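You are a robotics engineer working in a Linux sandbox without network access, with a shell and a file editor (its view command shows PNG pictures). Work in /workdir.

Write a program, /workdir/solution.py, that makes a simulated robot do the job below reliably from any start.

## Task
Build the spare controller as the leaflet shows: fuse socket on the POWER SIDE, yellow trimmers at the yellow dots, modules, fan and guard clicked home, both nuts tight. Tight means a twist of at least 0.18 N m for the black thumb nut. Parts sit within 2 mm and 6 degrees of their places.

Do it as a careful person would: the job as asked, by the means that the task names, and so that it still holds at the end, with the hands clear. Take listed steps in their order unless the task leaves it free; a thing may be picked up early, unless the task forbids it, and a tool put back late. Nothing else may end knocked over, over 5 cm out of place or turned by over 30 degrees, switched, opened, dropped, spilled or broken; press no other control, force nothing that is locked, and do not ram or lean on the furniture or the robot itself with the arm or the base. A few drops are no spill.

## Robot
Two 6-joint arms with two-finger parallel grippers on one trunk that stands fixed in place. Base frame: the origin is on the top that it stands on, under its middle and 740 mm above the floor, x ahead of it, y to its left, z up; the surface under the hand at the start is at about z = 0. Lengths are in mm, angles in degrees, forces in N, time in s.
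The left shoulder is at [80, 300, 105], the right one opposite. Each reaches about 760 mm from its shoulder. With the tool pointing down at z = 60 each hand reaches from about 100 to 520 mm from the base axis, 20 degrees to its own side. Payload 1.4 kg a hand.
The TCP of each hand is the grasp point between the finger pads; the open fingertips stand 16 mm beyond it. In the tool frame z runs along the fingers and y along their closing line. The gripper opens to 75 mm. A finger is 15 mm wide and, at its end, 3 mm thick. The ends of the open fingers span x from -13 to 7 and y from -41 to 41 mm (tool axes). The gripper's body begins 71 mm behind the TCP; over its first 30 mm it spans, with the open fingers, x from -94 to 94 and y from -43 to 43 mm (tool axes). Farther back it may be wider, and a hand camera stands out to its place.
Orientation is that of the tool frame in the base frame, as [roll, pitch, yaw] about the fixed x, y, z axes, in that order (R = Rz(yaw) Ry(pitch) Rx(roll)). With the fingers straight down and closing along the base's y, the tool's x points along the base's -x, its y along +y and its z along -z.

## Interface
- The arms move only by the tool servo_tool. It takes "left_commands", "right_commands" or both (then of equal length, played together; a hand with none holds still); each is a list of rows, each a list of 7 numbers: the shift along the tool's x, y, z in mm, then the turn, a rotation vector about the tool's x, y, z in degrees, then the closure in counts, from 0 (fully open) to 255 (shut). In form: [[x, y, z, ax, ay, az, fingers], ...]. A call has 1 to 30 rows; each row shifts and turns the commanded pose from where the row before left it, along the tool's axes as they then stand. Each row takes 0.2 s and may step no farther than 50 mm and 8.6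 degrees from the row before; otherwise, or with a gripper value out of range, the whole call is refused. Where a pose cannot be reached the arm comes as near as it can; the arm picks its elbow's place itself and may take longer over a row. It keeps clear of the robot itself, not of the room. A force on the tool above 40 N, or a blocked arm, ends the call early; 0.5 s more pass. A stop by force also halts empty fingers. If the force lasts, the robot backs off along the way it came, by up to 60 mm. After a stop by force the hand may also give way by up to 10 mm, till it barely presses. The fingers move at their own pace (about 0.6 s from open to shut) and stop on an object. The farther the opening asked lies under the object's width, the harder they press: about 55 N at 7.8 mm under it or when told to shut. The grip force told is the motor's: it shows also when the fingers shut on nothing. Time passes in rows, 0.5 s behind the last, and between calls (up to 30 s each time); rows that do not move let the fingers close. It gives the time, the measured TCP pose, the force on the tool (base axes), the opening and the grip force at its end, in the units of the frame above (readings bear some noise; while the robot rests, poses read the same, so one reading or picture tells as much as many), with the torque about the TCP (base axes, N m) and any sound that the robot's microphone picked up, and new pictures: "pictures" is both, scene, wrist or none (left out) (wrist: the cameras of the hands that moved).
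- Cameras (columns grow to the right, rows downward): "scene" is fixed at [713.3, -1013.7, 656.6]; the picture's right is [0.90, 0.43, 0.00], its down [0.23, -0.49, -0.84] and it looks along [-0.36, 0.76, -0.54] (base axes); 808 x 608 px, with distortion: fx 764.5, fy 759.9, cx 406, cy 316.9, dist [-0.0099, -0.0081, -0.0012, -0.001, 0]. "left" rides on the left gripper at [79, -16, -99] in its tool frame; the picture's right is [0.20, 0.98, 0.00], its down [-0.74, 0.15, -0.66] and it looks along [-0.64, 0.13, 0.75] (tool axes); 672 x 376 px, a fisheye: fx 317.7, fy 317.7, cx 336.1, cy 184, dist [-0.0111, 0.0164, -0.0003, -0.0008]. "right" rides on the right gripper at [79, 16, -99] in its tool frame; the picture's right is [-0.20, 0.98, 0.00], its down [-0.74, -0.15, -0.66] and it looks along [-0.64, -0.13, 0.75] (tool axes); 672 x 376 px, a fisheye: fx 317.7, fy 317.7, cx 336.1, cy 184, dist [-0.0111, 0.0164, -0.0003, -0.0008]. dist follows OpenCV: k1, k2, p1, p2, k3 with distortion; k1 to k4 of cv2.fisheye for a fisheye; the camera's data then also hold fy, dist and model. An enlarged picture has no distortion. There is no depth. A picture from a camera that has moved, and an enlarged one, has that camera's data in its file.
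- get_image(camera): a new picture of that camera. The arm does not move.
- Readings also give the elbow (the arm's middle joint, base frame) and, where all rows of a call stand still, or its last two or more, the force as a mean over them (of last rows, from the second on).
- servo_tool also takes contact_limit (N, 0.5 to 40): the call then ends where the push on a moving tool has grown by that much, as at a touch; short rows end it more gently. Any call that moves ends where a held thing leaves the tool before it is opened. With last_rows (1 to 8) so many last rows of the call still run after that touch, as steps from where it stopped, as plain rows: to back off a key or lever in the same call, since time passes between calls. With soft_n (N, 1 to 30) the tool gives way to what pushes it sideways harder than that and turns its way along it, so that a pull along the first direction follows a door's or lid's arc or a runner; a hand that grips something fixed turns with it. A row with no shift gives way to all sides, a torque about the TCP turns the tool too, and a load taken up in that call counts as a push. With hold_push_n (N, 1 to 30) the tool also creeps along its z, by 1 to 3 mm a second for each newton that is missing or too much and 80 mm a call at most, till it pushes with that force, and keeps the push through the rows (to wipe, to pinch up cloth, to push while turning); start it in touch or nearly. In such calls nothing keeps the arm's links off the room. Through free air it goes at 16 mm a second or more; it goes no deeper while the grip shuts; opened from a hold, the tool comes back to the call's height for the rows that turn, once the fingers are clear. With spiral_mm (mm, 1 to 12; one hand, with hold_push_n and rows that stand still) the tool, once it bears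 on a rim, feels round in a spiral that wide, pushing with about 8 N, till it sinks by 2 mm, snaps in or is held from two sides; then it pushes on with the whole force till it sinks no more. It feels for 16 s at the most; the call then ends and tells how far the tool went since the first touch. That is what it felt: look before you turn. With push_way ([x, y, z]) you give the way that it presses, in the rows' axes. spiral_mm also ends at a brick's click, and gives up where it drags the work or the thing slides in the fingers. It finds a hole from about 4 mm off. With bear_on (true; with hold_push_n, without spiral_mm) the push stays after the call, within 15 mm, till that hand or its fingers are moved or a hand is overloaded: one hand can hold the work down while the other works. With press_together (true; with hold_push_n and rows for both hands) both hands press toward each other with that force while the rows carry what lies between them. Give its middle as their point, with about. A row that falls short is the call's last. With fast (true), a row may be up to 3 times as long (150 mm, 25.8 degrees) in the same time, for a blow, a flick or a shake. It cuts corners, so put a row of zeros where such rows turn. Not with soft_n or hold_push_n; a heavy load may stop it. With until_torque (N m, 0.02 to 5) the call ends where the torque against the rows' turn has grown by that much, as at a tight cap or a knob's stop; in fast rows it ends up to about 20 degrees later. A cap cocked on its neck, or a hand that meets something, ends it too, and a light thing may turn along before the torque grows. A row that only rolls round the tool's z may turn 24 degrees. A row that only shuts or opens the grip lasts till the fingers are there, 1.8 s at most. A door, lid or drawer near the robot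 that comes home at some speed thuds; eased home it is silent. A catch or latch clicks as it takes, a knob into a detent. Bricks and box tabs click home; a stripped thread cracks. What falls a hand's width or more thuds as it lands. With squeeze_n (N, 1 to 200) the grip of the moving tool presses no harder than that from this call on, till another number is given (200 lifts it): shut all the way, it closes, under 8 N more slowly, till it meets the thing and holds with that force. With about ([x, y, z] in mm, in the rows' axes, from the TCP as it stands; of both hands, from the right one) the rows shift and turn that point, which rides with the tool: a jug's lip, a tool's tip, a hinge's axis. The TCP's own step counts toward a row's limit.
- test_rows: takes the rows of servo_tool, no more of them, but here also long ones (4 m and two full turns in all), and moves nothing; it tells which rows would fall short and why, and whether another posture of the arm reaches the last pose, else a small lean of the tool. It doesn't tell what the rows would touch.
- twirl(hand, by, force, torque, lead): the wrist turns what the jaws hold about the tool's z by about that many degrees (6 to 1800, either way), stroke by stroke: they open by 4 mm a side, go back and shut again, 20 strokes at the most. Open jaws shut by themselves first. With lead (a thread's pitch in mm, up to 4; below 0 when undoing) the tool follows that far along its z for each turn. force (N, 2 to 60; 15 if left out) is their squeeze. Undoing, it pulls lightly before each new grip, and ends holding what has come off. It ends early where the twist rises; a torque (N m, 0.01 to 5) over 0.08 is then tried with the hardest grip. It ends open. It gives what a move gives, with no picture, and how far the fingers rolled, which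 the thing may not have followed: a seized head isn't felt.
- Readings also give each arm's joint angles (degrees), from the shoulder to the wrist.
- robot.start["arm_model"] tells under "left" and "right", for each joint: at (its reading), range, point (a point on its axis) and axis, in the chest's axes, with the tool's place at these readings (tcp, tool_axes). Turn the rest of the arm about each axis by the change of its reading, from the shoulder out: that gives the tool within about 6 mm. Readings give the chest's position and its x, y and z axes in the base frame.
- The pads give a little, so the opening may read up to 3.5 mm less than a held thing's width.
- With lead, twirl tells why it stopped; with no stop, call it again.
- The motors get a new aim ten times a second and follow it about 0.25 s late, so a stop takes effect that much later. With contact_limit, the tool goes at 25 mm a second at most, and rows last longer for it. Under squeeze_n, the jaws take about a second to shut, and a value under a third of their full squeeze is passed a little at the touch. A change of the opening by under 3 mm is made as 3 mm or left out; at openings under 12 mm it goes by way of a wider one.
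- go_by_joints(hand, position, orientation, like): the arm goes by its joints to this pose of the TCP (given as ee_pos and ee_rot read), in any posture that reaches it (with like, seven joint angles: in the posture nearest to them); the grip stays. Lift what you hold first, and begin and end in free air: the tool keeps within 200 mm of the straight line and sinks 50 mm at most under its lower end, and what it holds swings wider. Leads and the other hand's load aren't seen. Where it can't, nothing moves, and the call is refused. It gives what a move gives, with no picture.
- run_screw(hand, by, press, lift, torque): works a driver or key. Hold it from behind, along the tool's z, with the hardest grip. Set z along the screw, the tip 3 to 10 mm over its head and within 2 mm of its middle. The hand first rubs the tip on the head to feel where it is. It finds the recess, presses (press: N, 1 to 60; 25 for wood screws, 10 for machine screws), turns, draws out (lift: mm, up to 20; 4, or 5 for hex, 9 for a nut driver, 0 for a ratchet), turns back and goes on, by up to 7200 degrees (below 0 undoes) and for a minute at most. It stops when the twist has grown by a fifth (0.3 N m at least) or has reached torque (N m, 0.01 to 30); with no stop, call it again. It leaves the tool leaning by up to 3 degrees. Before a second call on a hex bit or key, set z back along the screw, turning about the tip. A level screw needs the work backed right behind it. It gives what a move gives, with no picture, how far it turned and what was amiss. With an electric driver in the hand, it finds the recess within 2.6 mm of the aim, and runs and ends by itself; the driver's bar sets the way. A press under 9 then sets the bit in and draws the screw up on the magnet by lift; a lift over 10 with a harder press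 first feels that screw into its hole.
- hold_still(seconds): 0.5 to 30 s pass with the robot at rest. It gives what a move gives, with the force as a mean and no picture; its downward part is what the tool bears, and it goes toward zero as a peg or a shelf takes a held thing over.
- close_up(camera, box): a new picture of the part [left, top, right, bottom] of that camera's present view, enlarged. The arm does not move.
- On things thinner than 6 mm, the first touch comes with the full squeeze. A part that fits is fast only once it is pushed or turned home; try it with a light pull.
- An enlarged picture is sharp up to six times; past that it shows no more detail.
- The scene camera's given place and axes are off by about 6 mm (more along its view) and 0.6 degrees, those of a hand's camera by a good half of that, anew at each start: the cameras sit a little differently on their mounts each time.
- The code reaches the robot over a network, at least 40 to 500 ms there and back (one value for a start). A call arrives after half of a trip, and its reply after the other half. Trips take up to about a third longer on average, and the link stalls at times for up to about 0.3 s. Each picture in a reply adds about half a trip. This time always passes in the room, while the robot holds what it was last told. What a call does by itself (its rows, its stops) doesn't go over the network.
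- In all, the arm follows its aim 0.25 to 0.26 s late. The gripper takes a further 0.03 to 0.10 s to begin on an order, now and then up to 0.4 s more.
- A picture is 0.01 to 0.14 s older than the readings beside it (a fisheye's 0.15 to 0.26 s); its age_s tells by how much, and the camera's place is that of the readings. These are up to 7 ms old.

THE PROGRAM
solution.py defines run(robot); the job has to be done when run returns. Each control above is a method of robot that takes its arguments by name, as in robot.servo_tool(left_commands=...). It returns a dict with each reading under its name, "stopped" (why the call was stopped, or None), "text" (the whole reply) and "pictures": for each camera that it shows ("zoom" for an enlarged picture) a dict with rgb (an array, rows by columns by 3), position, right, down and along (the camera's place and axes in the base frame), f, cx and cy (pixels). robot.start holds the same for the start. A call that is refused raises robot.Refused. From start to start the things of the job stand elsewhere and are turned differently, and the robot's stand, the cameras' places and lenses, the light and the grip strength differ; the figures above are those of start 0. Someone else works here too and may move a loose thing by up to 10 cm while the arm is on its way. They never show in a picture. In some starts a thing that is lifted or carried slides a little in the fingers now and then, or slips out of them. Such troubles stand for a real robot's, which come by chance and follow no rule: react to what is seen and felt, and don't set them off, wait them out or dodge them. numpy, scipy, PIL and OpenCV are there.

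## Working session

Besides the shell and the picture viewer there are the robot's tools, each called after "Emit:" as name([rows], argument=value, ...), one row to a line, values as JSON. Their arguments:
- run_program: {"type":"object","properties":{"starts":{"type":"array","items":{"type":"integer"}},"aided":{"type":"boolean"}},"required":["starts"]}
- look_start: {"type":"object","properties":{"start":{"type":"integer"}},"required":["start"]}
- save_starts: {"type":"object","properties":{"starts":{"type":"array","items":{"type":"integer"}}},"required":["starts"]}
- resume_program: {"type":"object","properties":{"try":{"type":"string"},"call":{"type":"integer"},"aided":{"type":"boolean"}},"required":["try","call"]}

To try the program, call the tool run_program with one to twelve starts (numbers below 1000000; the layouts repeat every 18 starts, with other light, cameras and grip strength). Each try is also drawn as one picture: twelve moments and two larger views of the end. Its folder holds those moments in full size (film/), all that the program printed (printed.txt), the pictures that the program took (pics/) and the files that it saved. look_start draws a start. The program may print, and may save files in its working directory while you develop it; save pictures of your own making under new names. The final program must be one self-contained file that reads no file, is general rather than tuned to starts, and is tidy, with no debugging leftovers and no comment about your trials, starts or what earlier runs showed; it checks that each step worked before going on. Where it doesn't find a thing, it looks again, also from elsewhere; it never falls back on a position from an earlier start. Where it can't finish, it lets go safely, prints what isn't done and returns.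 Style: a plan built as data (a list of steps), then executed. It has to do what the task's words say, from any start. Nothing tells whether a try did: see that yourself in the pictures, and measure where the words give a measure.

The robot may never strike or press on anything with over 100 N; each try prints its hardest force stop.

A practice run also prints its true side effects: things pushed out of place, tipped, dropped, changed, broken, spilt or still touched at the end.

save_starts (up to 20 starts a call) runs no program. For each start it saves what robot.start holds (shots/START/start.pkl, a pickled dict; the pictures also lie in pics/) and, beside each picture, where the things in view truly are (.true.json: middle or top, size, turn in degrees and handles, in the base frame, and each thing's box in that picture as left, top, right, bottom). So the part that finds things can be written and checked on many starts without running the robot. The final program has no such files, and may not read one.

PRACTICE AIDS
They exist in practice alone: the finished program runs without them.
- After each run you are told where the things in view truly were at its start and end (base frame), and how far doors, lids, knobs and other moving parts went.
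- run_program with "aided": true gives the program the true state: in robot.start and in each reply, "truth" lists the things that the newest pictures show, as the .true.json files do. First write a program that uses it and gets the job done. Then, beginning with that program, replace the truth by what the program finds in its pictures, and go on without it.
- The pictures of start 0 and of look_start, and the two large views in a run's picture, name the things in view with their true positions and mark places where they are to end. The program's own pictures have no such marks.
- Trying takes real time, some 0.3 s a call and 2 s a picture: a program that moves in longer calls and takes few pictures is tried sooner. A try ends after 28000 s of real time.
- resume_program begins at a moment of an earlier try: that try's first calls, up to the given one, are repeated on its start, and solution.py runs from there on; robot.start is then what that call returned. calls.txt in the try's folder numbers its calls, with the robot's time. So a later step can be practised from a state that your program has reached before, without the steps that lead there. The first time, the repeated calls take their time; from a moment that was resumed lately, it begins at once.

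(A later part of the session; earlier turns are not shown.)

```bash
cd /workdir; cat src/h_*.py src/i_*.py
```

```text
# ---------------------------------------------------------------- grips and routes

GRIP_STEP = 3
WRIST = rod(-44, 0, 55, (-260, -160), "other", 8)
GAP, TIGHT_GAP = 4.0, 1.6       # between an open finger and the part: as a rule, and where room is short


@cache
def hand_skin(side, opening):
    """Points on the hand, their normals, and the height by which each has to clear things."""
    near = Shape([solid for solid in fingers(opening) if solid.top[0, 2] > 0])
    far = Shape([solid for solid in fingers(opening) if solid.top[0, 2] < 0] + hand_body(side) + [WRIST])
    points, normals = map(np.concatenate, zip(near.skin(3), far.skin(7)))
    return points, normals, 0.7 + 0.02 * norm(points - (0, 0, 16), axis=1)


@cache
def crate(kind, margin):
    """Points on the box round a part, and their normals."""
    corners = kind.shape.corners
    return Shape([box(*zip(corners.min(0) - margin, corners.max(0) + margin), "any")]).skin(6)


@dataclass
class Grip:
    """The tool's pose in a part's frame, and the part's width between the fingers."""
    pose: np.ndarray
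    width: float
    clean: bool = True      # whether the fingers meet the part nowhere but on the pinch


@cache
def grips_on(kind):
    """For each pinch and either way round, a full circle of grips about the closing line."""
    grips = []
    for pinch, flip in itertools.product(kind.pinches, (1, -1)):
        window = np.array([pinch.x, pinch.y, pinch.z], float)
        middle, half, axis = window.mean(1), np.ptp(window, axis=1) / 2, np.eye(3)[pinch.axis]
        width = 2 * half[pinch.axis]
        skin = np.r_[hand_skin(1, round(width + 1, 1))[0], hand_skin(1, round(width + 2 * GAP))[0]]
        skin = skin[norm(skin, axis=1) < 2 * kind.shape.radius + 16]
        for angle in range(0, 360, GRIP_STEP):
            way = carry(spin(*axis * angle), np.roll(axis, 1))
            frame = np.eye(4)
            frame[:3, :3] = np.c_[np.cross(flip * axis, way), flip * axis, way]
            tip = middle + np.clip(2.5 * way, -1, 1) * (half - 5.25 * abs(frame[:3, 0]))
            frame = placed(frame, tip) @ pose(-FINGER_TIP)
            points = carry(frame, skin)
            points = points[norm(points - kind.shape.middle, axis=1) < kind.shape.radius, None]
            inside = (points > kind.shape.bounds[:, 0]) & (points < kind.shape.bounds[:, 1])
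            grips.append(Grip(frame, width, not inside.all(2).any()))
    return grips


def tilt_of(tools):
    return np.degrees(np.arccos(np.clip(-tools[..., 2, 2], -1, 1)))


@dataclass
class Room:
    """The room that one arm has for one part."""
    arm: Arm
    heights: np.ndarray

    def clearance(self, frames, points, normals, slack=0.0):
        """How far the points stay over everything, in each of these frames."""
        low = (normals @ frames[:, 2, :3].T).min(1) < -0.03
        world = carry(np.float32(frames), points[low])
        return (world[..., 2] - on_map(self.heights, world) - np.broadcast_to(slack, low.shape)[low]).min(1)

    def costs(self, tools, opening, headroom=0.0):
        """What it costs to come down to each of these tool poses; endless where the arm cannot."""
        leeway = self.arm.leeway(self.arm.solve(tools))
        if headroom:
            leeway = np.minimum(leeway, self.arm.leeway(self.arm.solve(moved(tools, headroom * UP))) + 2)
        costs, able = np.full(len(tools), np.inf), leeway > 3
        if able.any():
            clear = self.clearance(tools[able], *hand_skin(self.arm.side, round(opening)))
            cost = 0.02 * np.maximum(15 - leeway[able], 0) + 0.002 * tilt_of(tools[able])
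            costs[able] = np.where(clear > 0, cost, np.inf)
        return costs

    def table(self, frames, grips, gap, headroom=0.0):
        """The costs of all grips on a part in each of these frames, which differ only in place and yaw."""
        costs = np.full((len(frames), len(grips)), np.inf)
        for number, grip in enumerate(grips):
            tool = frames[0] @ grip.pose
            if abs(tool[2, 1]) < 0.6 and tilt_of(tool) < 62:
                costs[:, number] = self.costs(frames @ grip.pose, grip.width + 2 * gap, headroom)
        return costs


@dataclass
class Goal:
    """Where a part is to go, and how it may be held on the way down to there."""
    poses: list
    headroom: float
    tilt: float

    def costs(self, room, grips, give=0.0):
        """For each of the poses and each grip."""
        costs = []
        for frame in self.poses:
            tilts = tilt_of(frame @ np.array([grip.pose for grip in grips]))
            cost = room.table(moved(frame, give * UP)[None], grips, TIGHT_GAP, self.headroom)[0]
            costs.append(np.where(tilts <= self.tilt + 2 * give, cost + 0.01 * tilts, np.inf))
        return np.array(costs)


@dataclass
class Pick:
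    """How a part is to be taken hold of."""
    room: Room
    grip: Grip
    gap: float
    approach: np.ndarray    # the tool's pose in the part's frame before the fingers shut


@dataclass
class Drag:
    """How a part is to be drawn along by a fingertip on its top."""
    arm: Arm
    approach: np.ndarray
    shift: np.ndarray


def fingertip_on(point, attitudes):
    """Tool poses with the lowest edge of the shut fingers on a point."""
    edges = FINGER_TIP + (5.25, 2.8, 0) * np.clip(-3 * attitudes[..., 2, :3], -1, 1)
    tools = attitudes.copy()
    tools[..., :3, 3] = point - (attitudes[..., :3, :3] @ edges[..., None])[..., 0]
    return tools


def any_attitudes(random, count, tilt):
    """Tool attitudes that lean no farther than this."""
    first, lean, last = random.uniform(size=(3, count))
    return turning(2, 360 * first) @ turning(1, 180 - tilt * lean) @ turning(2, 360 * last)


class Route:
    """The cheapest chain of grips and stopovers that takes a thing to its goal."""

    def __init__(self, bench, thing, goal, random, direct=True, stops=120):
        self.thing, self.kind, self.random, self.grips = thing, thing.kind, random, grips_on(thing.kind)
        self.rooms = [Room(arm, bench.heights(arm, thing)) for arm in bench.arms]
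        extras = np.where([grip.clean for grip in self.grips], 1.0, np.inf)
        extras = extras + [[0.7 * (not arm.calibrated)] for arm in bench.arms]
        self.stops = self.find_stops(bench, stops)
        tables = [self.table(frames) for frames in self.stops]
        picks = np.concatenate(tables) + extras
        drops = np.concatenate([self.with_leans(tables[0])] + tables[1:])
        places = np.concatenate(self.stops)[:, :2, 3]
        detours = sum(norm(places - end[:2, 3], axis=1) for end in (thing.pose, goal.poses[0])) / 2000
        values = finals = np.array([goal.costs(room, self.grips).min(0) for room in self.rooms])
        for _ in range(3):
            self.worth = np.minimum((picks + values).min((1, 2)), np.inf if direct else 9) + detours
            firsts = (drops + self.worth[:, None, None]).min(0)
            values = np.minimum(firsts, finals)
        self.values = (values if direct else firsts) + extras      # the cost from each arm and grip on

    def table(self, frames, gap=GAP):
        return np.stack([room.table(frames, self.grips, gap) for room in self.rooms], 1)

    def pick(self, whim):
        """The best first grip, or None. A whim lets chance have a say in the choice."""
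        thing, best, choice = self.thing, np.inf, None
        values = self.values + whim * self.random.uniform(size=(2, len(self.grips) // 10)).repeat(10, 1)
        for skew, gap, extra in ((0, GAP, 0), (0, TIGHT_GAP, 0.6), (15, 6, 1), (-15, 6, 1), (30, 8, 2), (-30, 8, 2)):
            if values.min() + extra < best:
                frame = pose(thing.middle) @ spin(z=skew) @ pose(-thing.middle) @ thing.pose
                totals = self.table(frame[None], gap)[0] + values + extra
                arm, number = np.unravel_index(totals.argmin(), totals.shape)
                if totals.min() < best:
                    grip = self.grips[number]
                    best, choice = totals.min(), Pick(self.rooms[arm], grip, gap, inv(thing.pose) @ frame @ grip.pose)
                    DEV("pick cost", data=best, quiet=None)
        return choice

    def drag(self):
        """The best way to draw the part to where it can be taken hold of, or None."""
        thing, count = self.thing, 120
        shifts = turning(2, self.random.uniform(0, 360, count))[:, :3, 0] * self.random.uniform(20, 90, (count, 1))
        frames = np.array([moved(thing.pose, shift) for shift in shifts])
        body = carry(thing.pose, crate(self.kind, -3)[0])
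        swept = body + np.linspace(0.3, 1.1, 9)[:, None, None] * shifts[:, None, None]
        bumps = (on_map(np.minimum(*(room.heights for room in self.rooms)), swept) > thing.foot + 2).mean((1, 2))
        costs = (self.table(frames) + self.values).min((1, 2)) + 30 * bumps
        top = carry(thing.pose, self.kind.shape.corners)[:, 2].max()
        attitudes = any_attitudes(self.random, 1500, 62)
        for number in np.argsort(costs)[:min(12, np.isfinite(costs).sum())]:
            shift, options = shifts[number], []
            point = np.r_[thing.middle[:2], top] + shift / norm(shift) * max(0.7 * self.kind.shape.radius - 10, 0)
            tools = fingertip_on(point, attitudes)
            for room in self.rooms:
                cost = sum(room.costs(moved(tools, share * shift), 0) for share in (0, 0.5, 1))
                options.append((cost.min() + (not room.arm.calibrated), room.arm, tools[cost.argmin()]))
            cost, arm, tool = min(options, key=lambda option: option[0])
            if cost < np.inf:
                return Drag(arm, inv(thing.pose) @ tool, shift)
        return None

    def find_stops(self, bench, count):
        """For each rest of the part, poses on bare bench."""
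        random = self.random
        taken = ~bench.bare | (np.minimum(*(room.heights for room in self.rooms)) > 0)
        space = cv2.distanceTransform(np.uint8(~taken), cv2.DIST_L2, 3)
        points = bench.one("base").middle[:2] + random.uniform(-420, 420, (60 * count, 2))
        size = np.ptp(self.kind.shape.corners, axis=0)
        points = points[on_map(space, points) > max(size[1] / 2 + 10, 30)][:10 * count]
        stops = []
        for rest in self.kind.rests:
            frames = turning(2, random.uniform(0, 360, len(points))) @ self.kind.resting(rest, np.zeros(2))
            frames[:, :2, 3] += points
            frames = frames[~on_map(taken, carry(frames, crate(self.kind, 10)[0][::5])).any(1)]
            stops.append(frames[random.permutation(len(frames))[:count]])
        return [frames for frames in stops if len(frames)]

    def lean_cost(self, lean):
        return 0.5 * (lean / max(self.kind.lean, 1)) ** 2

    def with_leans(self, costs):
        """A part that is let go with a lean needs only the room of the grip that is so much steeper."""
        circles = costs.reshape(costs.shape[:2] + (-1, 360 // GRIP_STEP))
        steps = int(self.kind.lean // GRIP_STEP)
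        return np.min([np.roll(circles, step, -1) + self.lean_cost(step * GRIP_STEP)
                       for step in range(-steps, steps + 1)], 0).reshape(costs.shape)

    def stopover(self, pick):
        """The best pose in which to let go of the part, as it is held."""
        hold, best, choice = pick.room.arm.hold, np.inf, None
        worths = np.split(self.worth, np.cumsum([len(frames) for frames in self.stops]))
        reach = int(self.kind.lean) + 2
        for (frames, worth), turn, lean in itertools.product(
                zip(self.stops, worths), self.kind.turns, range(-reach, reach + 1)):
            frames = frames @ turn @ inv(hold) @ spin(y=lean) @ hold
            frames[:, 2, 3] -= carry(frames[0], self.kind.shape.corners)[:, 2].min()
            tools = frames @ inv(hold)
            if tilt_of(tools[0]) < 65 and abs(tools[0, 2, 1]) < 0.3:
                costs = pick.room.costs(tools, pick.grip.width + 2 * GAP) + np.minimum(worth, 12) + self.lean_cost(lean)
                if costs.min() < best:
                    best, choice = costs.min(), frames[costs.argmin()]
                    DEV("stopover", data=np.r_[lean, tilt_of(tools[0]), best, choice[2, 2]], quiet=None)
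        return choice


# ---------------------------------------------------------------- moving about

HOVER = 40


class Mover:
    """Takes the arms from place to place, one at a time."""

    def __init__(self, robot):
        self.robot, self.random = Link(robot), np.random.default_rng(0)
        self.arms = [Arm(self.robot, name) for name in ("left", "right")]
        self.bench = Bench(self.arms)

    def other(self, arm):
        return self.arms[arm is self.arms[0]]

    def go(self, arm, path, **options):
        self.other(arm).command = None
        if not arm.follow(path, **options):
            raise Trouble(f"the {arm.name} arm was stopped: {arm.reply['stopped'] or 'out of reach'}")

    def swing(self, arm, joints):
        """Goes to high joints by way of the folded posture, which clears everything on the bench."""
        turn = np.eye(6)[0]
        start = arm.rise(arm.joints, 60)[-1] - 15 * np.eye(6)[1] if arm.tool[2, 3] < 250 else arm.joints
        self.go(arm, [start, FOLDED + start * turn, FOLDED + joints * turn, joints])

    def park(self, arm, joints=None):
        joints = arm.parked if joints is None else joints
        if abs(arm.joints - joints).max() > 8:
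            self.swing(arm, joints)

    def headway(self, room, start, end):
        """The least height by which the hand and its load clear things between these joints."""
        arm = room.arm
        tools = arm.tool_at(np.linspace(start, end, 2 + int(abs(end - start).max() / 2)))
        opening = max(arm.opening, FULL_OPENING * (1 - arm.closure / 255))
        least = room.clearance(tools, *hand_skin(arm.side, round(opening))).min()
        return min(least, room.clearance(tools @ arm.hold, *crate(arm.held.kind, 0)).min()) if arm.held else least

    def travel(self, arm, joints):
        """Goes to these joints over everything, and as low as that allows."""
        self.park(self.other(arm))
        heights = np.maximum(self.bench.heights(arm), 10)
        room = Room(arm, cv2.dilate(heights, np.ones((25, 25))))
        if arm.tool[2, 3] > 250 and abs(arm.joints[0] - joints[0]) > 60:
            self.swing(arm, FOLDED + joints * np.eye(6)[0])
        ups, downs = arm.rise(arm.joints, 240), arm.rise(joints, 240)
        for up, down in sorted(itertools.product((0, 2, 4, 7, 11, 16, 22, 30), repeat=2), key=sum):
            if max(up, down) <= 2 * min(up, down) + 11 and self.headway(room, ups[up], downs[down]) > 14:
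                self.go(arm, ups[1:up + 1][::-3][::-1] + downs[down:0:-3] + [joints])
                break
        else:
            self.swing(arm, downs[-1])
            self.go(arm, downs[::-3])
        DEV("lag", data=arm.command - arm.read_joints)
        arm.relax()

    def vantage(self, arm, point, distance, liking=None):
        """Joints from which the hand's camera looks down on a point, or None."""
        tools = any_attitudes(self.random, 3000, 70)
        rays = tools[:, :3, :3] @ carry(placed(arm.mount, (0, 0, 0)), (0, -0.22, 0.975))
        distances = distance * (1 + 1.5 * self.random.uniform(size=len(tools)) ** 3)
        tools[:, :3, 3] = point - rays * distances[:, None] - tools[:, :3, :3] @ arm.mount[:3, 3]
        joints = arm.solve(tools)
        costs = 4 * (1 + rays[:, 2]) + 2 * distances / distance
        costs += norm(joints - arm.joints, axis=1) / 150 if liking is None else liking(joints)
        able = np.flatnonzero((arm.leeway(joints) > 6) & (rays[:, 2] < -0.55))
        room = Room(arm, cv2.dilate(self.bench.heights(arm), np.ones((15, 15))))
        for i in able[np.argsort(costs[able])]:
            eye = point - rays[i] * distances[i]
            sight = np.linspace(eye, point - 40 * rays[i], 60)
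            if self.headway(room, joints[i], joints[i]) > 20 and (on_map(room.heights, sight) < sight[:, 2] + 45).all():
                return joints[i]
        return None
```

```bash
cd /workdir; cat src/j_*.py src/k_*.py src/l_*.py src/m_*.py
```

```text
# ---------------------------------------------------------------- looking

SPOTTING_ORDER = ("hood", "tray", "board", "rail", "fuse", "terminal block", "driver", "radio", "fan", "guard", "nut")


def lettering(view, base_pose):
    """How much more print the base's floor shows on its -y side than on its +y side."""
    def print_on(side):
        strip = np.stack(np.meshgrid(np.linspace(-36, 36, 144), side * np.linspace(19, 27, 16), [3]), -1)[:, :, 0]
        light = view.tones_at(view.project(carry(base_pose, strip)))[..., 0]
        return np.median(light.reshape(16, 9, 16).std((0, 2)))
    return print_on(-1) - print_on(1)


class Looker(Mover):
    """Keeps the knowledge of the bench up to date."""

    def __init__(self, robot):
        super().__init__(robot)
        self.calibration = None
        self.scene, self.scene_error = robot.start["pictures"]["scene"], np.eye(4)

    def lacking(self):
        return [name for name in SPOTTING_ORDER if KINDS[name].pinches and self.bench.lacks(name)]

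    def with_arms(self, view):
        for arm in self.arms:
            view.arms += arm.bodies(arm.joints)
            if arm.held:
                arm.held.pose = arm.tool @ arm.hold
        return view

    def picture(self, arm, point, radius):
        return self.with_arms(arm.view(point, radius))

    def overview(self, turn=PARKED[0]):
        """The scene camera's view, with the arms turned out of its way."""
        for arm in self.arms:
            self.park(arm, np.r_[turn * arm.side, (PARKED if turn > 120 else FOLDED)[1:]])
        view = self.with_arms(scene_view(self.robot))
        view.camera = self.scene_error @ view.camera
        return view

    def spot_all(self, view, close):
        for name in SPOTTING_ORDER:
            self.bench.spot(view, name, close)
        self.bench.chart(view)

    def get_bearings(self):
        """Finds the base, its POWER SIDE, the leaflet and all parts, and makes the cameras agree."""
        for turn in (PARKED[0], 100, 60):
            view = self.overview(turn)
            self.bench.spot(view, "hood")
            self.bench.spot(view, "base")
            if self.bench.all("base"):
                break
        else:
            raise Trouble("the base is not to be seen")
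        base = self.bench.one("base")
        self.bench.veil(view, base)
        seen = view.refine(BASE, base.pose, (10, 3), 3).pose
        point = view.on_level(view.project(carry(seen, 10 * UP)), 10)[0]
        base.pose, base.seated = pose(point * (1, 1, 0), (0, 0, heading(seen[:3, 0]))), True
        self.bench.spot_leaflet(view)
        self.calibration = Calibration(self.arms, base.pose)
        side = self.calibrate(min(self.arms, key=lambda arm: norm(arm.foot - base.middle)))
        if abs(side) < 0.1:
            raise Trouble("the words POWER SIDE are not to be read")
        base.pose, base.error = base.pose @ spin(z=180 * (side < 0)), 1.5
        turn = aligning(point - view.eye, carry(base.pose, 10 * UP) - view.eye)
        self.scene_error = pose(view.eye) @ turn @ pose(-view.eye)
        view.camera, self.bench.things = self.scene_error @ view.camera, [base]
        self.bench.spot_leaflet(view)
        self.spot_all(view, close=False)
        self.search()

    def calibrate(self, arm):
        """Looks at the work from several sides; tells on which side the base's floor is lettered."""
        base, sides = self.bench.one("base"), []
        work = max((thing for thing in self.bench.things if thing.seated and thing.kind.floor),
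                   key=lambda thing: thing.pose[2, 3])
        for roll, pitch in ((0, 170), (70, 150), (-70, 150), (0, 125), (40, 170), (-40, 135), (0, 150)):
            def liking(joints):
                return (abs(joints[:, 5] - roll) + abs(joints[:, 1:4].sum(1) - pitch)) / 30
            joints = self.vantage(arm, work.pose[:3, 3], 280, liking)
            if joints is None:
                continue
            arm.open_to(30, now=False)
            self.travel(arm, joints)
            if not sides and not arm.find_mount():
                continue
            view = self.picture(arm, work.middle, 135 if sides else 190)
            self.bench.veil(view, work, base)
            guesses = [work.pose @ spin(z=yaw) for yaw in ((0,) if sides else range(-8, 9, 2))]
            fit = view.locate(work.kind, guesses, 25 if sides else 70, (20, 6), apart=1)
            DEV("calibrate", view, [(work.kind.shape, fit)], offset(fit.pose, work.pose))
            if fit.score > GOOD_FIT:
                sides.append(lettering(view, fit.pose))
                found = self.calibration.add(arm, fit.pose @ inv(work.pose) @ base.pose, fit.spread)
                change = nearest(base.kind, found, base.pose) @ inv(base.pose)
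                self.scene_error = change @ self.scene_error
                for thing in self.bench.things:
                    thing.pose = change @ thing.pose
                DEV("trim", None, [], np.r_[arm.trim, sum(sides)])
            if len(sides) == 4:
                break
        arm.calibrated = len(sides) > 1
        if not arm.calibrated:
            raise Trouble(f"the {arm.name} hand's camera does not find the {work.kind.name}")
        return sum(sides)

    def survey(self, point, radius):
        """Looks down on a place with a hand's camera, and finds all loose things there anew."""
        for arm in sorted(self.arms, key=lambda arm: (not arm.calibrated, norm(arm.foot - point))):
            if self.vantage(arm, point, 1.2 * radius + 110) is not None:
                break
        else:
            return
        if not arm.calibrated:
            self.calibrate(arm)
        arm.open_to(FULL_OPENING, now=False)
        self.travel(arm, self.vantage(arm, point, 1.2 * radius + 110))
        view = self.picture(arm, point, radius)
        for thing in self.bench.loose():
            self.bench.veil(view, *self.bench.loose())
            if view.outline(thing.kind.shape, thing.pose, 100)[-1] > 0.8:
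                self.bench.things.remove(thing)
        self.spot_all(view, close=True)
        DEV("survey", view, [(t.kind.shape, Fit(t.pose)) for t in self.bench.loose()], point)

    def search(self):
        """Looks for the lacking parts with the hands' cameras, first where the least is known."""
        base = self.bench.one("base")
        doubt = cv2.blur(np.float32(~self.bench.bare & (self.bench.heights(self.arms[0]) < 30)), (151, 151))
        grid = carry(base.pose, [(x, y, 0) for x in range(-480, 481, 160) for y in range(-320, 321, 160)])
        grid = [point for point in grid if on_map(doubt, point) > 0]
        grid.sort(key=lambda point: norm(point - base.middle) / 1000 - min(on_map(doubt, point), 0.2))
        for point in grid:
            if not self.lacking():
                return
            self.survey(point * (1, 1, 0), 135)
        if self.lacking():
            raise Trouble(f"nowhere to be found: {', '.join(self.lacking())}")

    def look_for(self, name, point):
        """Finds a lost thing: round about where it was, then from afar, then everywhere."""
        self.survey(point, 150)
        if self.bench.lacks(name):
            self.spot_all(self.overview(), close=False)
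        self.search()

    def inspect(self, thing):
        """Takes a close look at a loose thing; gives it as found anew, or None if it is not there."""
        point = thing.middle
        self.survey(point, thing.kind.shape.radius + 65)
        found = [each for each in self.bench.loose()
                 if each.kind is thing.kind and norm(each.middle - point) < 40 and each.error < 2]
        return min(found, key=lambda each: norm(each.middle - point), default=None)

    def sight(self, arm, thing, reach, spread):
        """The pose of a thing as this hand's camera sees it from where it is."""
        view = self.picture(arm, thing.middle, 1.1 * thing.kind.shape.radius + reach)
        self.bench.veil(view, thing)
        fit = max(view.locate(thing.kind, [thing.pose], reach, spread),
                  view.refine(thing.kind.shape, thing.pose, spread, 2.5), key=lambda each: each.score)
        DEV("sight " + thing.kind.name, view, [(thing.kind.shape, fit)], offset(thing.pose, fit.pose))
        if fit.score < GOOD_FIT:
            raise Trouble(f"the {thing.kind.name} is not where it was")
        return fit.pose

    def watch(self, thing, host):
        """The pose of a thing in the frame of its host, as the scene camera sees the two."""
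        view = self.with_arms(scene_detail(self.robot, self.scene, host.middle, host.kind.shape.radius + 15))
        view.camera = self.scene_error @ view.camera
        self.bench.veil(view, host)
        under = view.refine(host.kind.shape, host.pose, (3, 0.7), 3)
        self.bench.veil(view, thing, host)
        over = view.refine(thing.kind.shape, under.pose @ inv(host.pose) @ thing.pose, (2, 0.7), 4)
        DEV("watch " + thing.kind.name, view, [(thing.kind.shape, over), (host.kind.shape, under)], np.r_[offset(host.pose, under.pose), offset(inv(host.pose) @ thing.pose, inv(under.pose) @ over.pose)])
        if min(under.score, over.score) < 0.7 * GOOD_FIT:
            raise Trouble(f"the {thing.kind.name} is not to be made out over the {host.kind.name}")
        return inv(under.pose) @ over.pose


# ---------------------------------------------------------------- handling

class Handler(Looker):
    """Picks parts up and sets them down."""

    def lift(self, arm, height):
        self.go(arm, arm.rise(arm.joints, height)[1:], stride=10)

    def pick(self, thing, route):
        arm, width = route.room.arm, route.grip.width
        if not arm.calibrated:
            self.calibrate(arm)
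        arm.open_to(width + 2 * route.gap + 6, now=False)
        self.travel(arm, arm.rise(arm.solve(thing.pose @ route.approach), HOVER)[-1])
        seen = self.sight(arm, thing, 20, (10, 10, 6, 2, 2, 4))
        joints = arm.solve(seen @ route.approach)
        if arm.leeway(joints) < 0:
            self.bench.put(thing, seen)
            raise Trouble(f"the {thing.kind.name} is out of reach")
        arm.open_to(width + 2 * route.gap, now=False)
        path = arm.rise(joints, HOVER)
        self.go(arm, path[:1:-1], stride=12)
        arm.settle(path[2], 0.8)
        self.go(arm, path[1::-1], stride=5)
        DEV("at grip", data=np.r_[offset(arm.tool, arm.tool_at(joints)), tilt_of(arm.tool), arm.tool[2, 0]])
        arm.settle(joints, 1.0, 1)
        arm.open_to(0)
        DEV("shut", data=np.r_[arm.opening, width, offset(arm.tool, arm.tool_at(joints))])
        if not -4.5 < arm.opening - width < 2:
            raise Trouble(f"the fingers missed the {thing.kind.name}")
        miss = offset(np.eye(4), inv(arm.tool) @ arm.tool_at(joints)) * (1, 0, 1, 0, 1, 0)
        arm.held, arm.hold = thing, pose(miss[:3], miss[3:]) @ inv(route.grip.pose)
        self.lift(arm, HOVER)
        self.sense_hold(arm)

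    def sense_hold(self, arm):
        """Measures how the part sits between the fingers."""
        thing, shape, tool = arm.held, arm.held.kind.shape, arm.tool
        middle = carry(arm.hold, shape.middle)
        view = self.picture(arm, carry(tool, middle), shape.radius + 8)
        view.blockers = view.arms
        across = np.cross((0, 1, 0), middle - arm.mount[:3, 3])
        fits = []
        for slides, pivots in (((0, -1, 1, -2.5, 2.5), (0,)), (range(-9, 10, 3), (-16, -8, 0, 8, 16))):
            for slide, pivot in itertools.product(slides, pivots):
                guess = tool @ pose(middle + slide * across / norm(across), (0, pivot, 0)) @ pose(-middle) @ arm.hold
                fit = view.refine(shape, guess, (2, 0.7, 2, 1.5, 2.5, 1.5), 2.2, 400, tool)
                fits.append((fit.score - 0.006 * abs(slide) - 0.003 * abs(pivot), fit))
            fit = max(fits, key=lambda each: each[0])[1]
            if fit.score > GOOD_FIT:
                break
        DEV("hold " + thing.kind.name, view, [(shape, fit)], np.r_[offset(arm.hold @ pose(shape.middle), inv(arm.tool) @ fit.pose @ pose(shape.middle)), arm.opening])
        if fit.score < 0.7 * GOOD_FIT:
            raise Trouble(f"the {thing.kind.name} has slipped")
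        arm.hold = inv(tool) @ fit.pose

    def touch_down(self, arm, tool):
        """Lowers the hand to a pose, and on till its load rests on something."""
        for depth in (8, 16, 24):
            target = moved(tool, -depth * UP)
            free = arm.follow([arm.solve(target)], stride=3, contact_limit=6)
            DEV("touch", data=np.r_[depth, offset(tool, arm.tool), arm.read("ft_force")])
            if not free or arm.tool[2, 3] - target[2, 3] > 5:
                break

    def let_go(self, arm, gap=GAP):
        thing, width = arm.held, arm.opening
        arm.relax()
        thing.pose, arm.held = arm.tool @ arm.hold, None
        arm.open_to(max(width + 2 * gap + 1, 13))
        self.lift(arm, HOVER)

    def set_down(self, arm, frame):
        thing, tool = arm.held, frame @ inv(arm.hold)
        DEV("set down", data=frame[:3, 3])
        self.travel(arm, arm.rise(arm.solve(tool), 16)[-1])
        self.touch_down(arm, tool)
        self.let_go(arm)
        self.bench.put(thing, thing.pose)
        thing.error = 4.0


# ---------------------------------------------------------------- fitting

NUT_TORQUE, THREAD_PITCH = 0.26, 1.0


@dataclass
class Step:
    """One part to be fitted."""
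    title: str
    part: str
    host: str           # what it goes on
    seat: tuple         # its place in the host's frame
    fasten: str         # how it goes home: it rests, clicks or screws
    mouth: float        # how far above its place it first meets what guides it
    headroom: float     # how far above its place it clears everything
    tilt: float = 6     # how far the hand may lean


def module(title, part, socket):
    return Step(title, part, "board", (*socket, BOARD_TOP), "click", SOCKET_TOP - BOARD_TOP, 30)


PLAN = [
    Step("board", "board", "base", (0, 0, POST_TOP), "rest", 42, 70, tilt=25),
    *[module(f"driver {number}", "driver", socket) for number, socket in enumerate(DRIVER_SOCKETS, 1)],
    module("radio", "radio", RADIO_SOCKET),
    module("terminal block", "terminal block", TERMINAL_SOCKET),
    module("fuse", "fuse", FUSE_SOCKET),
    Step("hood", "hood", "base", (0, 0, RIM), "rest", STUD_TOP - RIM - HOOD_TOP + 3, 62, tilt=25),
    Step("fan", "fan", "hood", (0, 0, HOOD_TOP), "click", 9.7, 22, tilt=10),
    Step("guard", "guard", "hood", (0, 0, HOOD_TOP + 14.5), "click", 6, 22, tilt=10),
    *[Step(f"nut {number}", "nut", "hood", (x, 0, HOOD_TOP), "screw", STUD_TOP - RIM - HOOD_TOP, 30, tilt=1)
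      for number, x in enumerate(both(STUD_X), 1)],
]


class Fitter(Handler):
    """Puts a held part on its seat."""

    def goal(self, step):
        seat = self.bench.one(step.host).pose @ pose(step.seat)
        return Goal([seat @ turn for turn in KINDS[step.part].turns], step.headroom, step.tilt)

    def over(self, arm, seat, height):
        """The joints that hold the part at a height over its seat."""
        return arm.solve(seat @ pose(height * UP) @ inv(arm.hold))

    def height(self, arm, seat):
        return (inv(seat) @ arm.tool @ arm.hold)[2, 3]

    def lower(self, arm, seat, start, end):
        heights = np.linspace(start, end, 1 + int(np.ceil(abs(start - end) / 4)))
        self.go(arm, [self.over(arm, seat, height) for height in heights], stride=6)

    def look_again(self, arm, step, seat):
        """Measures the hold, and gives the seat as the hand's camera sees it from where it is."""
        host = self.bench.one(step.host)
        inner = nearest(KINDS[step.part], host.pose @ pose(step.seat), seat)
        self.sense_hold(arm)
        seat = self.sight(arm, host, 6, (2, 0.7)) @ inv(host.pose) @ inner
        DEV("line up", data=offset(np.eye(4), inv(seat) @ arm.tool @ arm.hold))
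        return seat

    def enter(self, arm, step, seat):
        """Takes the part into its mouth; gives its seat."""
        self.travel(arm, self.over(arm, seat, step.headroom))
        seat = self.look_again(arm, step, seat)
        self.lower(arm, seat, step.headroom, step.mouth + 4)
        for _ in range(3):
            seat = self.look_again(arm, step, seat)
            self.lower(arm, seat, step.mouth + 4, step.mouth + 2.5)
            arm.settle(self.over(arm, seat, step.mouth + 2.5), 0.7)
            DEV("before", data=offset(np.eye(4), inv(seat) @ arm.tool @ arm.hold))
            self.lower(arm, seat, step.mouth, step.mouth - 6.5)
            DEV("enter", data=np.r_[offset(np.eye(4), inv(seat) @ arm.tool @ arm.hold), arm.read("ft_force")])
            if self.height(arm, seat) < step.mouth - 3:
                return seat
            self.lower(arm, seat, step.mouth + 7, step.mouth + 4)
        self.lower(arm, seat, step.mouth + 1, step.mouth)
        self.press(arm, seat, 8, spiral_mm=4)
        arm.relax()
        if self.height(arm, seat) > step.mouth - 2:
            raise Trouble(f"the {step.part} does not go in")
        return seat

    def press(self, arm, seat, force, **options):
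        way = -seat[:3, 2] @ arm.tool[:3, :3]
        arm.send([np.zeros(6)] * 8, hold_push_n=force, push_way=way.tolist(), **options)
        DEV("pushed", data=np.r_[offset(np.eye(4), inv(seat) @ arm.tool @ arm.hold), force, arm.read("ft_force")])

    def rest(self, arm, seat):
        self.lower(arm, seat, self.height(arm, seat), 5)
        self.touch_down(arm, seat @ inv(arm.hold))

    def click(self, arm, seat):
        for force in (18, 24, 30, 30):
            if arm.snapped:
                return
            self.press(arm, seat, force)
        if not arm.snapped:
            raise Trouble(f"the {arm.held.kind.name} does not click home")

    def check(self, arm, step, thing):
        """Makes sure by a look that a part sits in its place."""
        host = self.bench.one(step.host)
        seen = self.sight(arm, thing, 4, (2, 1.5))
        seat = self.sight(arm, host, 6, (2, 0.7)) @ pose(step.seat)
        miss = offset(np.eye(4), inv(nearest(thing.kind, seat, seen)) @ seen)
        DEV("CHECK " + step.title, data=miss)
        thing.pose = seen
        if norm(miss[:2]) > 3 or abs(miss[2]) > 4 or norm(miss[3:]) > 6:
            raise Trouble(f"the {step.part} does not sit in its place")
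        thing.pose, thing.seated, thing.error = nearest(thing.kind, host.pose @ pose(step.seat), seen), True, 1.0


# ---------------------------------------------------------------- the job

class Job(Fitter):
    """Works through the plan, and starts a step afresh when something goes wrong in it."""

    def find(self, thing):
        """A loose thing of this one's kind, as a close look shows it."""
        for _ in range(3):
            found = self.inspect(thing)
            if found:
                return found
            if thing in self.bench.things:
                self.bench.things.remove(thing)
            self.look_for(thing.kind.name, thing.middle)
            thing = min(self.bench.loose(thing.kind.name), key=lambda each: norm(each.middle - thing.middle))
        raise Trouble(f"the {thing.kind.name} is not to be made out")

    def take(self, thing, goal, direct):
        """Picks a thing up as the first stage of its way to the goal."""
        route = Route(self.bench, thing, goal, self.random, direct)
        if route.cost == np.inf:
            raise Trouble(f"the {thing.kind.name} cannot be taken hold of")
        DEV("route " + thing.kind.name + " " + route.room.arm.name, data=np.r_[route.cost, route.gap, route.grip.width, tilt_of(thing.pose @ route.approach), thing.middle])
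        self.route = route
        self.pick(thing, route)
        return route.room.arm

    def fetch(self, step):
        """Gets a part for this step into a hand, held so that it can be fitted; gives arm and seat."""
        goal = self.goal(step)
        thing = min(self.bench.loose(step.part), key=lambda each: norm(each.middle - goal.poses[0][:3, 3]))
        for _ in range(6):
            thing = self.find(thing)
            arm = self.take(thing, goal, direct=True)
            costs = goal.costs(self.route.room, [Grip(inv(arm.hold), self.route.grip.width)], give=1.5)[:, 0]
            if costs.min() < np.inf:
                return arm, goal.poses[costs.argmin()]
            self.set_down(arm, self.route.stopover(arm.hold))
        raise Trouble(f"the {step.part} cannot be brought into a fit hold")

    def clear_way(self, step):
        """Takes out whatever else lies in or on the work."""
        base = self.bench.one("base")
        while strays := [thing for thing in self.bench.loose() if base.spans(thing.middle) and thing.kind.name != step.part]:
            thing = self.find(strays[0])
            if base.spans(thing.middle):
                arm = self.take(thing, self.any_goal(thing), direct=False)
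                self.set_down(arm, self.route.stopover(arm.hold))

    def any_goal(self, thing):
        """Where a thing is to go in the end."""
        step = next(step for step in PLAN if step.part == thing.kind.name)
        seat = self.bench.one("base").pose @ pose((*step.seat[:2], 30))
        return Goal([seat @ turn for turn in thing.kind.turns], step.headroom, step.tilt)

    def fit(self, step):
        self.clear_way(step)
        arm, seat = self.fetch(step)
        checkpoint(self, step.title + " held")
        thing, arm.snapped = arm.held, False
        seat = self.enter(arm, step, seat)
        {"rest": self.rest, "click": self.click}[step.fasten](arm, seat)
        self.let_go(arm)
        self.check(arm, step, thing)
        checkpoint(self, step.title + " done")
```

```bash
cd /workdir; cat dev/lib.py dev/sv.py; echo ------; cat solution.py; echo -----; cat tmp/p1.py tmp/sub.py
```

```text
"""loads the source pieces into one namespace"""
import glob,os,re,time
T0=time.time()
def source(upto='z'):
    return ''.join(open(f).read() for f in sorted(glob.glob('/workdir/src/*.py')) if os.path.basename(f)[0]<=upto)
COUNT=[0]; LAST=[0]; LOG=[]
def DEV(tag,view=None,fits=(),data=None,quiet=False):
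    if quiet is None: LAST[0]=data; return
    if tag=='set down': data=np.r_[data,LAST[0]]
    txt=tag+' '+' '.join(f'{f.edges:.2f}x{f.paints:.2f}/{f.shown:.2f}' for s,f in fits if f.spread is not None or len(fits)==1)
    n=COUNT[0]
    if view is not None and not quiet and os.path.basename(os.getcwd())!='workdir':
        os.makedirs('v',exist_ok=True)
        cv2.imwrite(f'v/{n:04d}_{tag.replace(" ","_")}.jpg',draw(view,[(s,f.pose,c) for (s,f),c in zip(fits,[(0,255,255),(0,0,255)]+[(0,255,255)]*20)],1,f'{n} '+txt),[1,88])
        pickle.dump(dict(n=n,tag=tag,lens=view.lens,camera=view.camera,grey=view.grey,fits=[(NAMEOF.get(id(s)),f.pose) for s,f in fits],blockers=[(NAMEOF.get(id(s),s.solids),p) for s,p in view.blockers if s is not BACKDROP and s is not STAND and s not in ARM_LINKS],jpg=cv2.imencode('.jpg',np.uint8(view.rgb.clip(0,255)),[1,96])[1]),open(f'v/{n:04d}.pkl','wb'))
    line=f'{n} {txt} '+(f'[wall {time.time()-T0:.0f} cpu {time.process_time():.0f}] ' if tag.startswith('CHECKP') else '')+('' if data is None else data if isinstance(data,str) else np.array2string(np.asarray(data,float),precision=1 if np.abs(data).max()>20 else 2,separator=' '))
    if os.path.basename(os.getcwd())!='workdir': open('log.txt','a').write(line+'\n')
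    elif not quiet: print(line)
exec(compile(source(os.environ.get('UPTO','z')),'solution_src','exec'))
import pickle,sys,time,json
np.set_printoptions(precision=2,suppress=True,linewidth=200)
def draw(v,items,sc=1.0,txt=''):
    im=cv2.resize(np.uint8(v.rgb[...,::-1].clip(0,255)),None,fx=sc,fy=sc,interpolation=cv2.INTER_AREA if sc<1 else cv2.INTER_CUBIC)
    for shape,T,col in items:
        e,s,a,p,_=v.outline(shape,T,2500)
        if len(e)==0: continue
        px=(v.project(carry(T,shape.edge_points(e,s,carry(inv(T),v.eye))))+.5)*sc-.5
        for u,w in np.round(px).astype(int):
            if 0<=w<im.shape[0] and 0<=u<im.shape[1]: im[w,u]=col
    for k,t in enumerate(txt.split('\n')): cv2.putText(im,t,(3,13+14*k),0,.45,(255,255,255),1)
    return im
def mont(ims, cols, out='/workdir/tmp/a.png'):
    h=max(i.shape[0] for i in ims); w=max(i.shape[1] for i in ims)
    M=np.zeros(((len(ims)+cols-1)//cols*h,cols*w,3),np.uint8)
    for k,i in enumerate(ims):
        r,c=divmod(k,cols); M[r*h:r*h+i.shape[0],c*w:c*w+i.shape[1]]=i
    cv2.imwrite(out,M)
def readT(r,h):
    T=pose(r[h+'_ee_pos']); T[:3,:3]=Rotation.from_euler('xyz',r[h+'_ee_rot'],degrees=True).as_matrix(); return T
def whites(start):
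    d=pickle.load(open(f'/workdir/shots/{start}/start.pkl','rb'))
    return {c:grey_tone(p['rgb']) for c,p in d['pictures'].items()}
def truth(start):
    seen={}
    for c in ['scene','left','right']:
        for t in json.load(open(f'/workdir/shots/{start%18}/pics/000_{c}.true.json'))['things']: seen[(t['name'],tuple(t['centre']))]=t
    return list(seen.values())

NAMEOF={id(k.shape):n for n,k in KINDS.items()}
def load_view(run,n):
    d=pickle.load(open(f'{run}/v/{n:04d}.pkl','rb')); K=d['lens']
    v=View(dict(rgb=cv2.imdecode(d['jpg'],1),f=K[0,0],cx=K[0,2]+.5,cy=K[1,2]+.5),d['camera'],d['grey'])
    v.blockers=[(KINDS[s].shape if isinstance(s,str) else Shape(s),p) for s,p in d['blockers']]
    return v,d['fits']
class Counted:
    """counts the calls, and logs what was heard"""
    def __init__(s,robot): s.robot=robot; s.start=robot.start; s.Refused=robot.Refused
    def __getattr__(s,name):
        f=getattr(s.robot,name)
        def call(**k):
            r=f(**k); COUNT[0]+=1
            open('replies.txt','a').write(f'--- {COUNT[0]} {name} { {a:(b if not a.endswith("commands") else len(b)) for a,b in k.items()} }\n{r["text"]}\n')
            if name not in('close_up','get_image'):
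                x=[l for l in r['text'].split('\n') if not re.match(r'(time_s|(left|right)_[a-z_ ]+:|chest|(left|right) joints allow)',l) and l.strip()]
                if x or r['stopped']: DEV('   >',data=name+' '+' | '.join(x)[:330]+(f" STOPPED {r['stopped']}"[:150] if r['stopped'] else ''))
            return r
        return call
def checkpoint(job,tag):
    r=job.robot; job.robot=None
    for a in job.arms: a.robot=None; a.reply={k:v for k,v in a.reply.items() if k!='pictures'}
    b=job.bench; seen,bare=b.seen,b.bare; b.seen,b.bare=np.packbits(seen),np.packbits(bare)
    class P(pickle.Pickler):
        def persistent_id(s,o): return o.name if isinstance(o,Kind) else None
    os.makedirs('c',exist_ok=True); P(open(f'c/{COUNT[0]}.pkl','wb')).dump(job)
    b.seen,b.bare=seen,bare; job.robot=r
    for a in job.arms: a.robot=r
    DEV('CHECKPOINT '+tag)
def restore(run,n,robot=None):
    class U(pickle.Unpickler):
        def persistent_load(s,p): return KINDS[p]
    job=U(open(f'/workdir/runs/{run}/c/{n}.pkl','rb')).load(); b=job.bench; COUNT[0]=n
    b.seen,b.bare=[np.unpackbits(x).reshape(MAP_SIZE[::-1])>0 for x in(b.seen,b.bare)]; job.robot=robot
    for a in job.arms: a.robot=robot
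    if not hasattr(job,'scene'): job.scene=pickle.load(open('/workdir/shots/11/start.pkl','rb'))['pictures']['scene']
    return job
from lib import *
def load_survey(s):
    f=glob.glob(f'/workdir/runs/01[01]_start{s}/survey.pkl')[0]
    return pickle.load(open(f,'rb'))
def mosaic(scene,tiles,zoom=2.5):
    cam=camera_pose(scene); size=(np.array(scene['rgb'].shape[1::-1])*zoom).astype(int)
    K=lambda p,z=1:np.array([[p['f']*z,0,p['cx']*z-.5],[0,p['f']*z,p['cy']*z-.5],[0,0,1]])
    out=np.zeros((size[1],size[0],3),np.uint8)
    for t in tiles:
        H=K(scene,zoom)@cam[:3,:3].T@camera_pose(t)[:3,:3]@inv(K(t))
        small=cv2.warpPerspective(scene['rgb'],K(t,.1)@inv(K(scene)),(80,60),flags=cv2.INTER_LINEAR,borderMode=cv2.BORDER_REPLICATE)
        gain=np.median(small.sum(2)/(cv2.resize(t['rgb'],(80,60),interpolation=cv2.INTER_AREA).sum(2)+1.))
        cv2.warpPerspective(cv2.convertScaleAbs(t['rgb'],alpha=gain),H,tuple(size),out,cv2.INTER_LINEAR,cv2.BORDER_TRANSPARENT)
    return dict(rgb=out,f=scene['f']*zoom,cx=scene['cx']*zoom,cy=scene['cy']*zoom),cam
def view(s):
    d=load_survey(s); p,cam=mosaic(d['scene'],d['tiles'])
    g=grey_tone(d['scene']['rgb']); p['rgb']=evenly_lit(p['rgb'],g)
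    return View(p,cam,g),d
NAMES={'circuit board':'board','blue hood':'hood','motor driver':'driver','red fuse':'fuse','terminal block':'terminal block','radio module':'radio','black fan':'fan','white fan guard':'guard','black thumb nut':'nut'}
def parts(s): return [dict(t,kind=NAMES[t['name']]) for t in truth(s) if t['name'] in NAMES]
def resting(kind,attitude,point,level=0.):
    s=kind.shape; T=placed(attitude,(0,0,0)); m=carry(T,s.middle)
    return moved(T,(point[0]-m[0],point[1]-m[1],level-carry(T,s.corners)[:,2].min()))
def locate(v,kind,point,reach,level=0.,keep=6,step=15):
    g=[resting(kind,spin(z=y)@r,point,level) for i,r in enumerate(kind.rests) for y in np.arange(0,360/(kind.symmetry if i==0 else 1),step)]
    c=v.search(kind.shape,g,reach,keep)
    f=[v.refine(kind.shape,T,(8,8,2,2,2,15),2+kind.shape.radius/10,300) for sc,T in c]
    return max(f,key=lambda f:f.score),c[0][0]

class Stub: pass
def offline_bench(s):
    v,d=view(s); r=Stub(); r.start=d['start']; arms=[Arm(r,h) for h in('left','right')]
    for a in arms:
        T=a.tool_at(d['joints'][a.name]); a.reply=dict(a.reply); a.reply[a.name+'_ee_pos']=T[:3,3]; a.reply[a.name+'_ee_rot']=Rotation.from_matrix(T[:3,:3]).as_euler('xyz',degrees=True)
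    return Bench(arms),v
def saved_bench(s):
    b,v=offline_bench(s); T,seen,bare=pickle.load(open(f'/workdir/tmp/bench{s}.pkl','rb'))
    b.things=[Thing(KINDS[n],P,1.5) for n,P in T]; b.seen,b.bare=[np.unpackbits(x).reshape(b.seen.shape)>0 for x in(seen,bare)]
    B=b.one('base')
    if carry(inv(B.pose),b.one('leaflet').middle)[1]<0: B.pose=B.pose@spin(z=180)
    for a in b.arms:
        T=a.tool_at(np.array([135*a.side,0,55,85,0,0.])); a.reply[a.name+'_ee_pos']=T[:3,3]; a.reply[a.name+'_ee_rot']=Rotation.from_matrix(T[:3,:3]).as_euler('xyz',degrees=True)
    return b
------
import sys; sys.path.insert(0,'/workdir/dev')
from lib import *
def run(robot):
    job=restore('029_start11',732,Counted(robot))
    step=PLAN[12]; arm=job.arms[0]; thing=arm.held; hood=job.bench.one('hood')
    thing.pose=arm.tool@arm.hold; arm.held=None
    def look(tag):
        host=job.sight(arm,hood,6,(2,.7))
        view=job.picture(arm,thing.middle,22); job.bench.veil(view,thing)
        g=[host@pose((-68,0,HOOD_TOP+h),(0,0,a)) for h in(0,2.5,5) for a in range(0,45,9)]
        f=max((view.refine(NUT,x,(1,1,2,1,1,6),1.5,400) for x in g),key=lambda f:f.score); thing.pose=f.pose
        rel=offset(pose((-68,0,HOOD_TOP)),inv(host)@f.pose)
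        DEV(tag,view,[(NUT,f)],np.r_[rel,(inv(arm.tool)@f.pose)[:3,3],arm.joints[5],arm.reply['time_s'],time.time()-T0])
        return host@pose((-68,0,HOOD_TOP),(0,0,rel[5])),rel[2]
    seat,h=look('begin')
    G=pose((0,0,5))@spin(x=180)@pose(-FINGER_TIP)
    J=lambda yaw,z:arm.solve(seat@pose((0,0,z),(0,0,-yaw))@G)
    y0=min(range(0,360,45),key=lambda y:abs(J(y,h)[5]+90))
    DEV('range',data=np.array([[J(y,h)[5],arm.leeway(J(y,h))] for y in range(y0,y0+181,45)]).ravel())
    arm.relax()
    def log(tag): DEV(tag,data=np.r_[arm.read('moment')[2]*100,arm.read('ft_force'),arm.joints[5],arm.opening,(inv(seat)@arm.tool@inv(G))[:3,3]])
    now=min(range(-360,720,45),key=lambda y:abs(J(y,h)[5]-arm.joints[5])+abs(y-y0)/100)
    for k in range(16):
        arm.open_to(38)
        job.go(arm,[J(y,h) for y in np.linspace(now,y0,max(2,int(abs(now-y0)/7.5)+1))]); log('back')
        if k%2==0 or h<1.5: h=look('look')[1]
        arm.open_to(0); log('shut')
        if h>1.0:
            ok=arm.follow([J(y0+a,h-a/400-4*np.sin(np.radians(a))**.5) for a in np.arange(7.5,180.1,7.5)],until_torque=.25); log('stroke')
            now=y0+180 if ok else y0+arm.joints[5]-J(y0,h)[5]
            h-=(now-y0)/400
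        else:
            if 'cp' not in dir(): cp=checkpoint(job,'nut nearly')
            for a in np.arange(7.5,180.1,7.5):
                ok=arm.follow([J(y0+a,h-a/400)]); log(f'step {a}'); now=y0+a
                if abs(arm.read('moment')[2])>1.2 or not ok or 'crack' in arm.reply['text']: return
-----
import sys; sys.path.insert(0,'/workdir/dev')
from sv import *
rng=np.random.default_rng(0)
for s in eval(sys.argv[1]):
    if not os.path.exists(f'tmp/bench{s}.pkl'): continue
    b=saved_bench(s); base=b.one('base'); B=base.pose; out=[]; t0=time.time(); base.seated=True
    for a in b.arms: a.calibrated=True
    job=Job.__new__(Job); job.bench=b; job.arms=b.arms
    for x in b.loose():
        if base.spans(x.middle):
            r=Route(b,x,job.any_goal(x),rng,False); out.append(f'evict {x.kind.name[:3]} {r.cost:.1f}'); x.pose=r.stops[-1][np.argmin(r.worth[-len(r.stops[-1]):])]
    for st in PLAN:
        L=b.loose(st.part); n=st.part
        if not L or not b.all(st.host): out.append(n[:3]+' -'); continue
        g=job.goal(st); x=min(L,key=lambda e:norm(e.middle-g.poses[0][:3,3])); r=Route(b,x,g,rng)
        out.append(f'{n[:3]} {r.cost:.1f}'+(r.room.arm.name[0] if r.cost<99 else f'!!{min(norm(x.middle[:2]-a.foot[:2]) for a in b.arms):.0f},{r.worth.min():.1f}'))
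        x.pose=g.poses[0]; x.seated=True; x.error=1
        if n=='nut':
            G=pose((0,0,5))@spin(x=180)@pose(-FINGER_TIP); T=g.poses[0]@turning(2,np.arange(0,360,5.))@G
            out.append(str([int((a.leeway(a.solve(T))>3).sum()*5) for a in b.arms]))
    print(s%18,f'{time.time()-t0:.0f}s',' '.join(out),flush=True)
def sub(f,a,b):
    f='/workdir/src/'+f; s=open(f).read(); assert s.count(a)==1,(f,a,s.count(a)); open(f,'w').write(s.replace(a,b))
```

```bash
cd /workdir; grep -h -E "spiral|pushed|watch|enter|before|CHECK|poke|heard" runs/02[678]_start11/log.txt | cut -c1-330 | head -70
```

```text
579 watch hood 0.73x1.00/0.43 0.85x0.94/0.44 [-0.33 -0.64  0.35 -0.12 -0.07  0.1  -1.41 -0.24  0.92 -0.65  0.15 -0.03]
581 watch hood 0.83x1.00/0.42 0.82x0.95/0.44 [-0.44 -0.61  0.67 -0.07 -0.06  0.1  -0.62 -0.51  0.85 -0.75  0.13 -0.07]
587 watch hood 0.79x1.00/0.41 0.85x0.87/0.44 [-0.45 -0.59  0.65 -0.12 -0.05  0.1  -1.51  0.23  0.96 -0.65  0.3  -0.2 ]
596 watch hood 0.59x0.99/0.47 0.78x0.93/0.28 [-0.52  0.46  0.97  0.09 -0.15  0.17 -1.39 -2.71 -0.45 -0.11  0.07 -0.07]
605 watch hood 0.51x1.00/0.40 0.80x0.92/0.33 [-0.41  0.51  0.73 -0.02 -0.32  0.14 -0.37  1.22  0.99 -0.43  0.07 -0.02]
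613 watch hood 0.52x1.00/0.41 0.79x0.95/0.30 [-0.54  0.45  1.03  0.12 -0.13  0.18 -0.13  0.59  0.81 -0.27  0.02 -0.06]
617 watch hood 0.60x0.98/0.55 0.79x0.94/0.33 [-0.56  0.45  1.06  0.04 -0.17  0.15 -0.04  0.44  1.36 -0.3   0.1  -0.05]
617 CHECKPOINT hood done  [wall 45 cpu 2] 
636 CHECKPOINT fan held  [wall 68 cpu 5] 
647 before  [-0.11  0.05 11.02 -0.09 -0.03 -0.12]
648 enter  [-0.7  -0.71  7.69 -0.18  0.16 -0.05  0.7   1.2   0.3 ]
655 before  [ 0.16 -1.15 13.52 -0.23 -0.1  -0.12]
656 enter  [ 0.14  0.98  1.94  0.27 -0.13 -0.11  0.1   1.2  -0.5 ]
657 pushed  [ 0.15 -0.43 -0.79 -1.86  1.34 -0.12 18.   -0.4  -1.1  11.7 ]
658    >  servo_tool heard: snap
658 pushed  [ 1.5 -1.7 -4.  -3.4  1.4 -0.1 24.   1.1 -1.8 19.5]
663 CHECK fan  [-0.37 -0.19  0.94 -0.57 -0.08 -0.34]
663 CHECKPOINT fan done  [wall 103 cpu 8] 
675 CHECKPOINT guard held  [wall 118 cpu 11] 
684 before  [-0.19  0.31  5.78 -0.    0.02  0.07]
685 enter  [-0.41  0.14 -2.73 -0.    0.02  0.07  1.2   1.4   0.9 ]
686 pushed  [ 0.29 -0.63 -6.27 -1.77  1.15  0.13 18.    0.4   0.2  13.2 ]
687 pushed  [ 0.7 -1.7 -8.8 -3.   2.   0.  24.  -1.  -1.7 19.8]
688 pushed  [ 1.  -2.1 -9.9 -4.2  2.7  0.  30.  -1.2 -4.  26.7]
689 pushed  [  2.1  -1.7 -14.4  -4.1   2.6   0.1  30.   -1.9  -4.4  28.1]
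684 before  [ 0.09  0.21  9.03 -0.03 -0.15 -0.06]
685 enter  [-0.29  0.48  0.05  0.08  0.03  0.11  0.4   0.3   3.4 ]
686 pushed  [-0.42 -0.43 -0.93 -0.8   0.55  0.2  12.   -0.1   1.1   9.9 ]
699    >  servo_tool heard: snap
703 CHECK guard  [ 0.26  0.27 -0.23  0.21 -0.2  -0.31]
703 CHECKPOINT guard done  [wall 127 cpu 4] 
719 CHECKPOINT nut held  [wall 147 cpu 7] 
```

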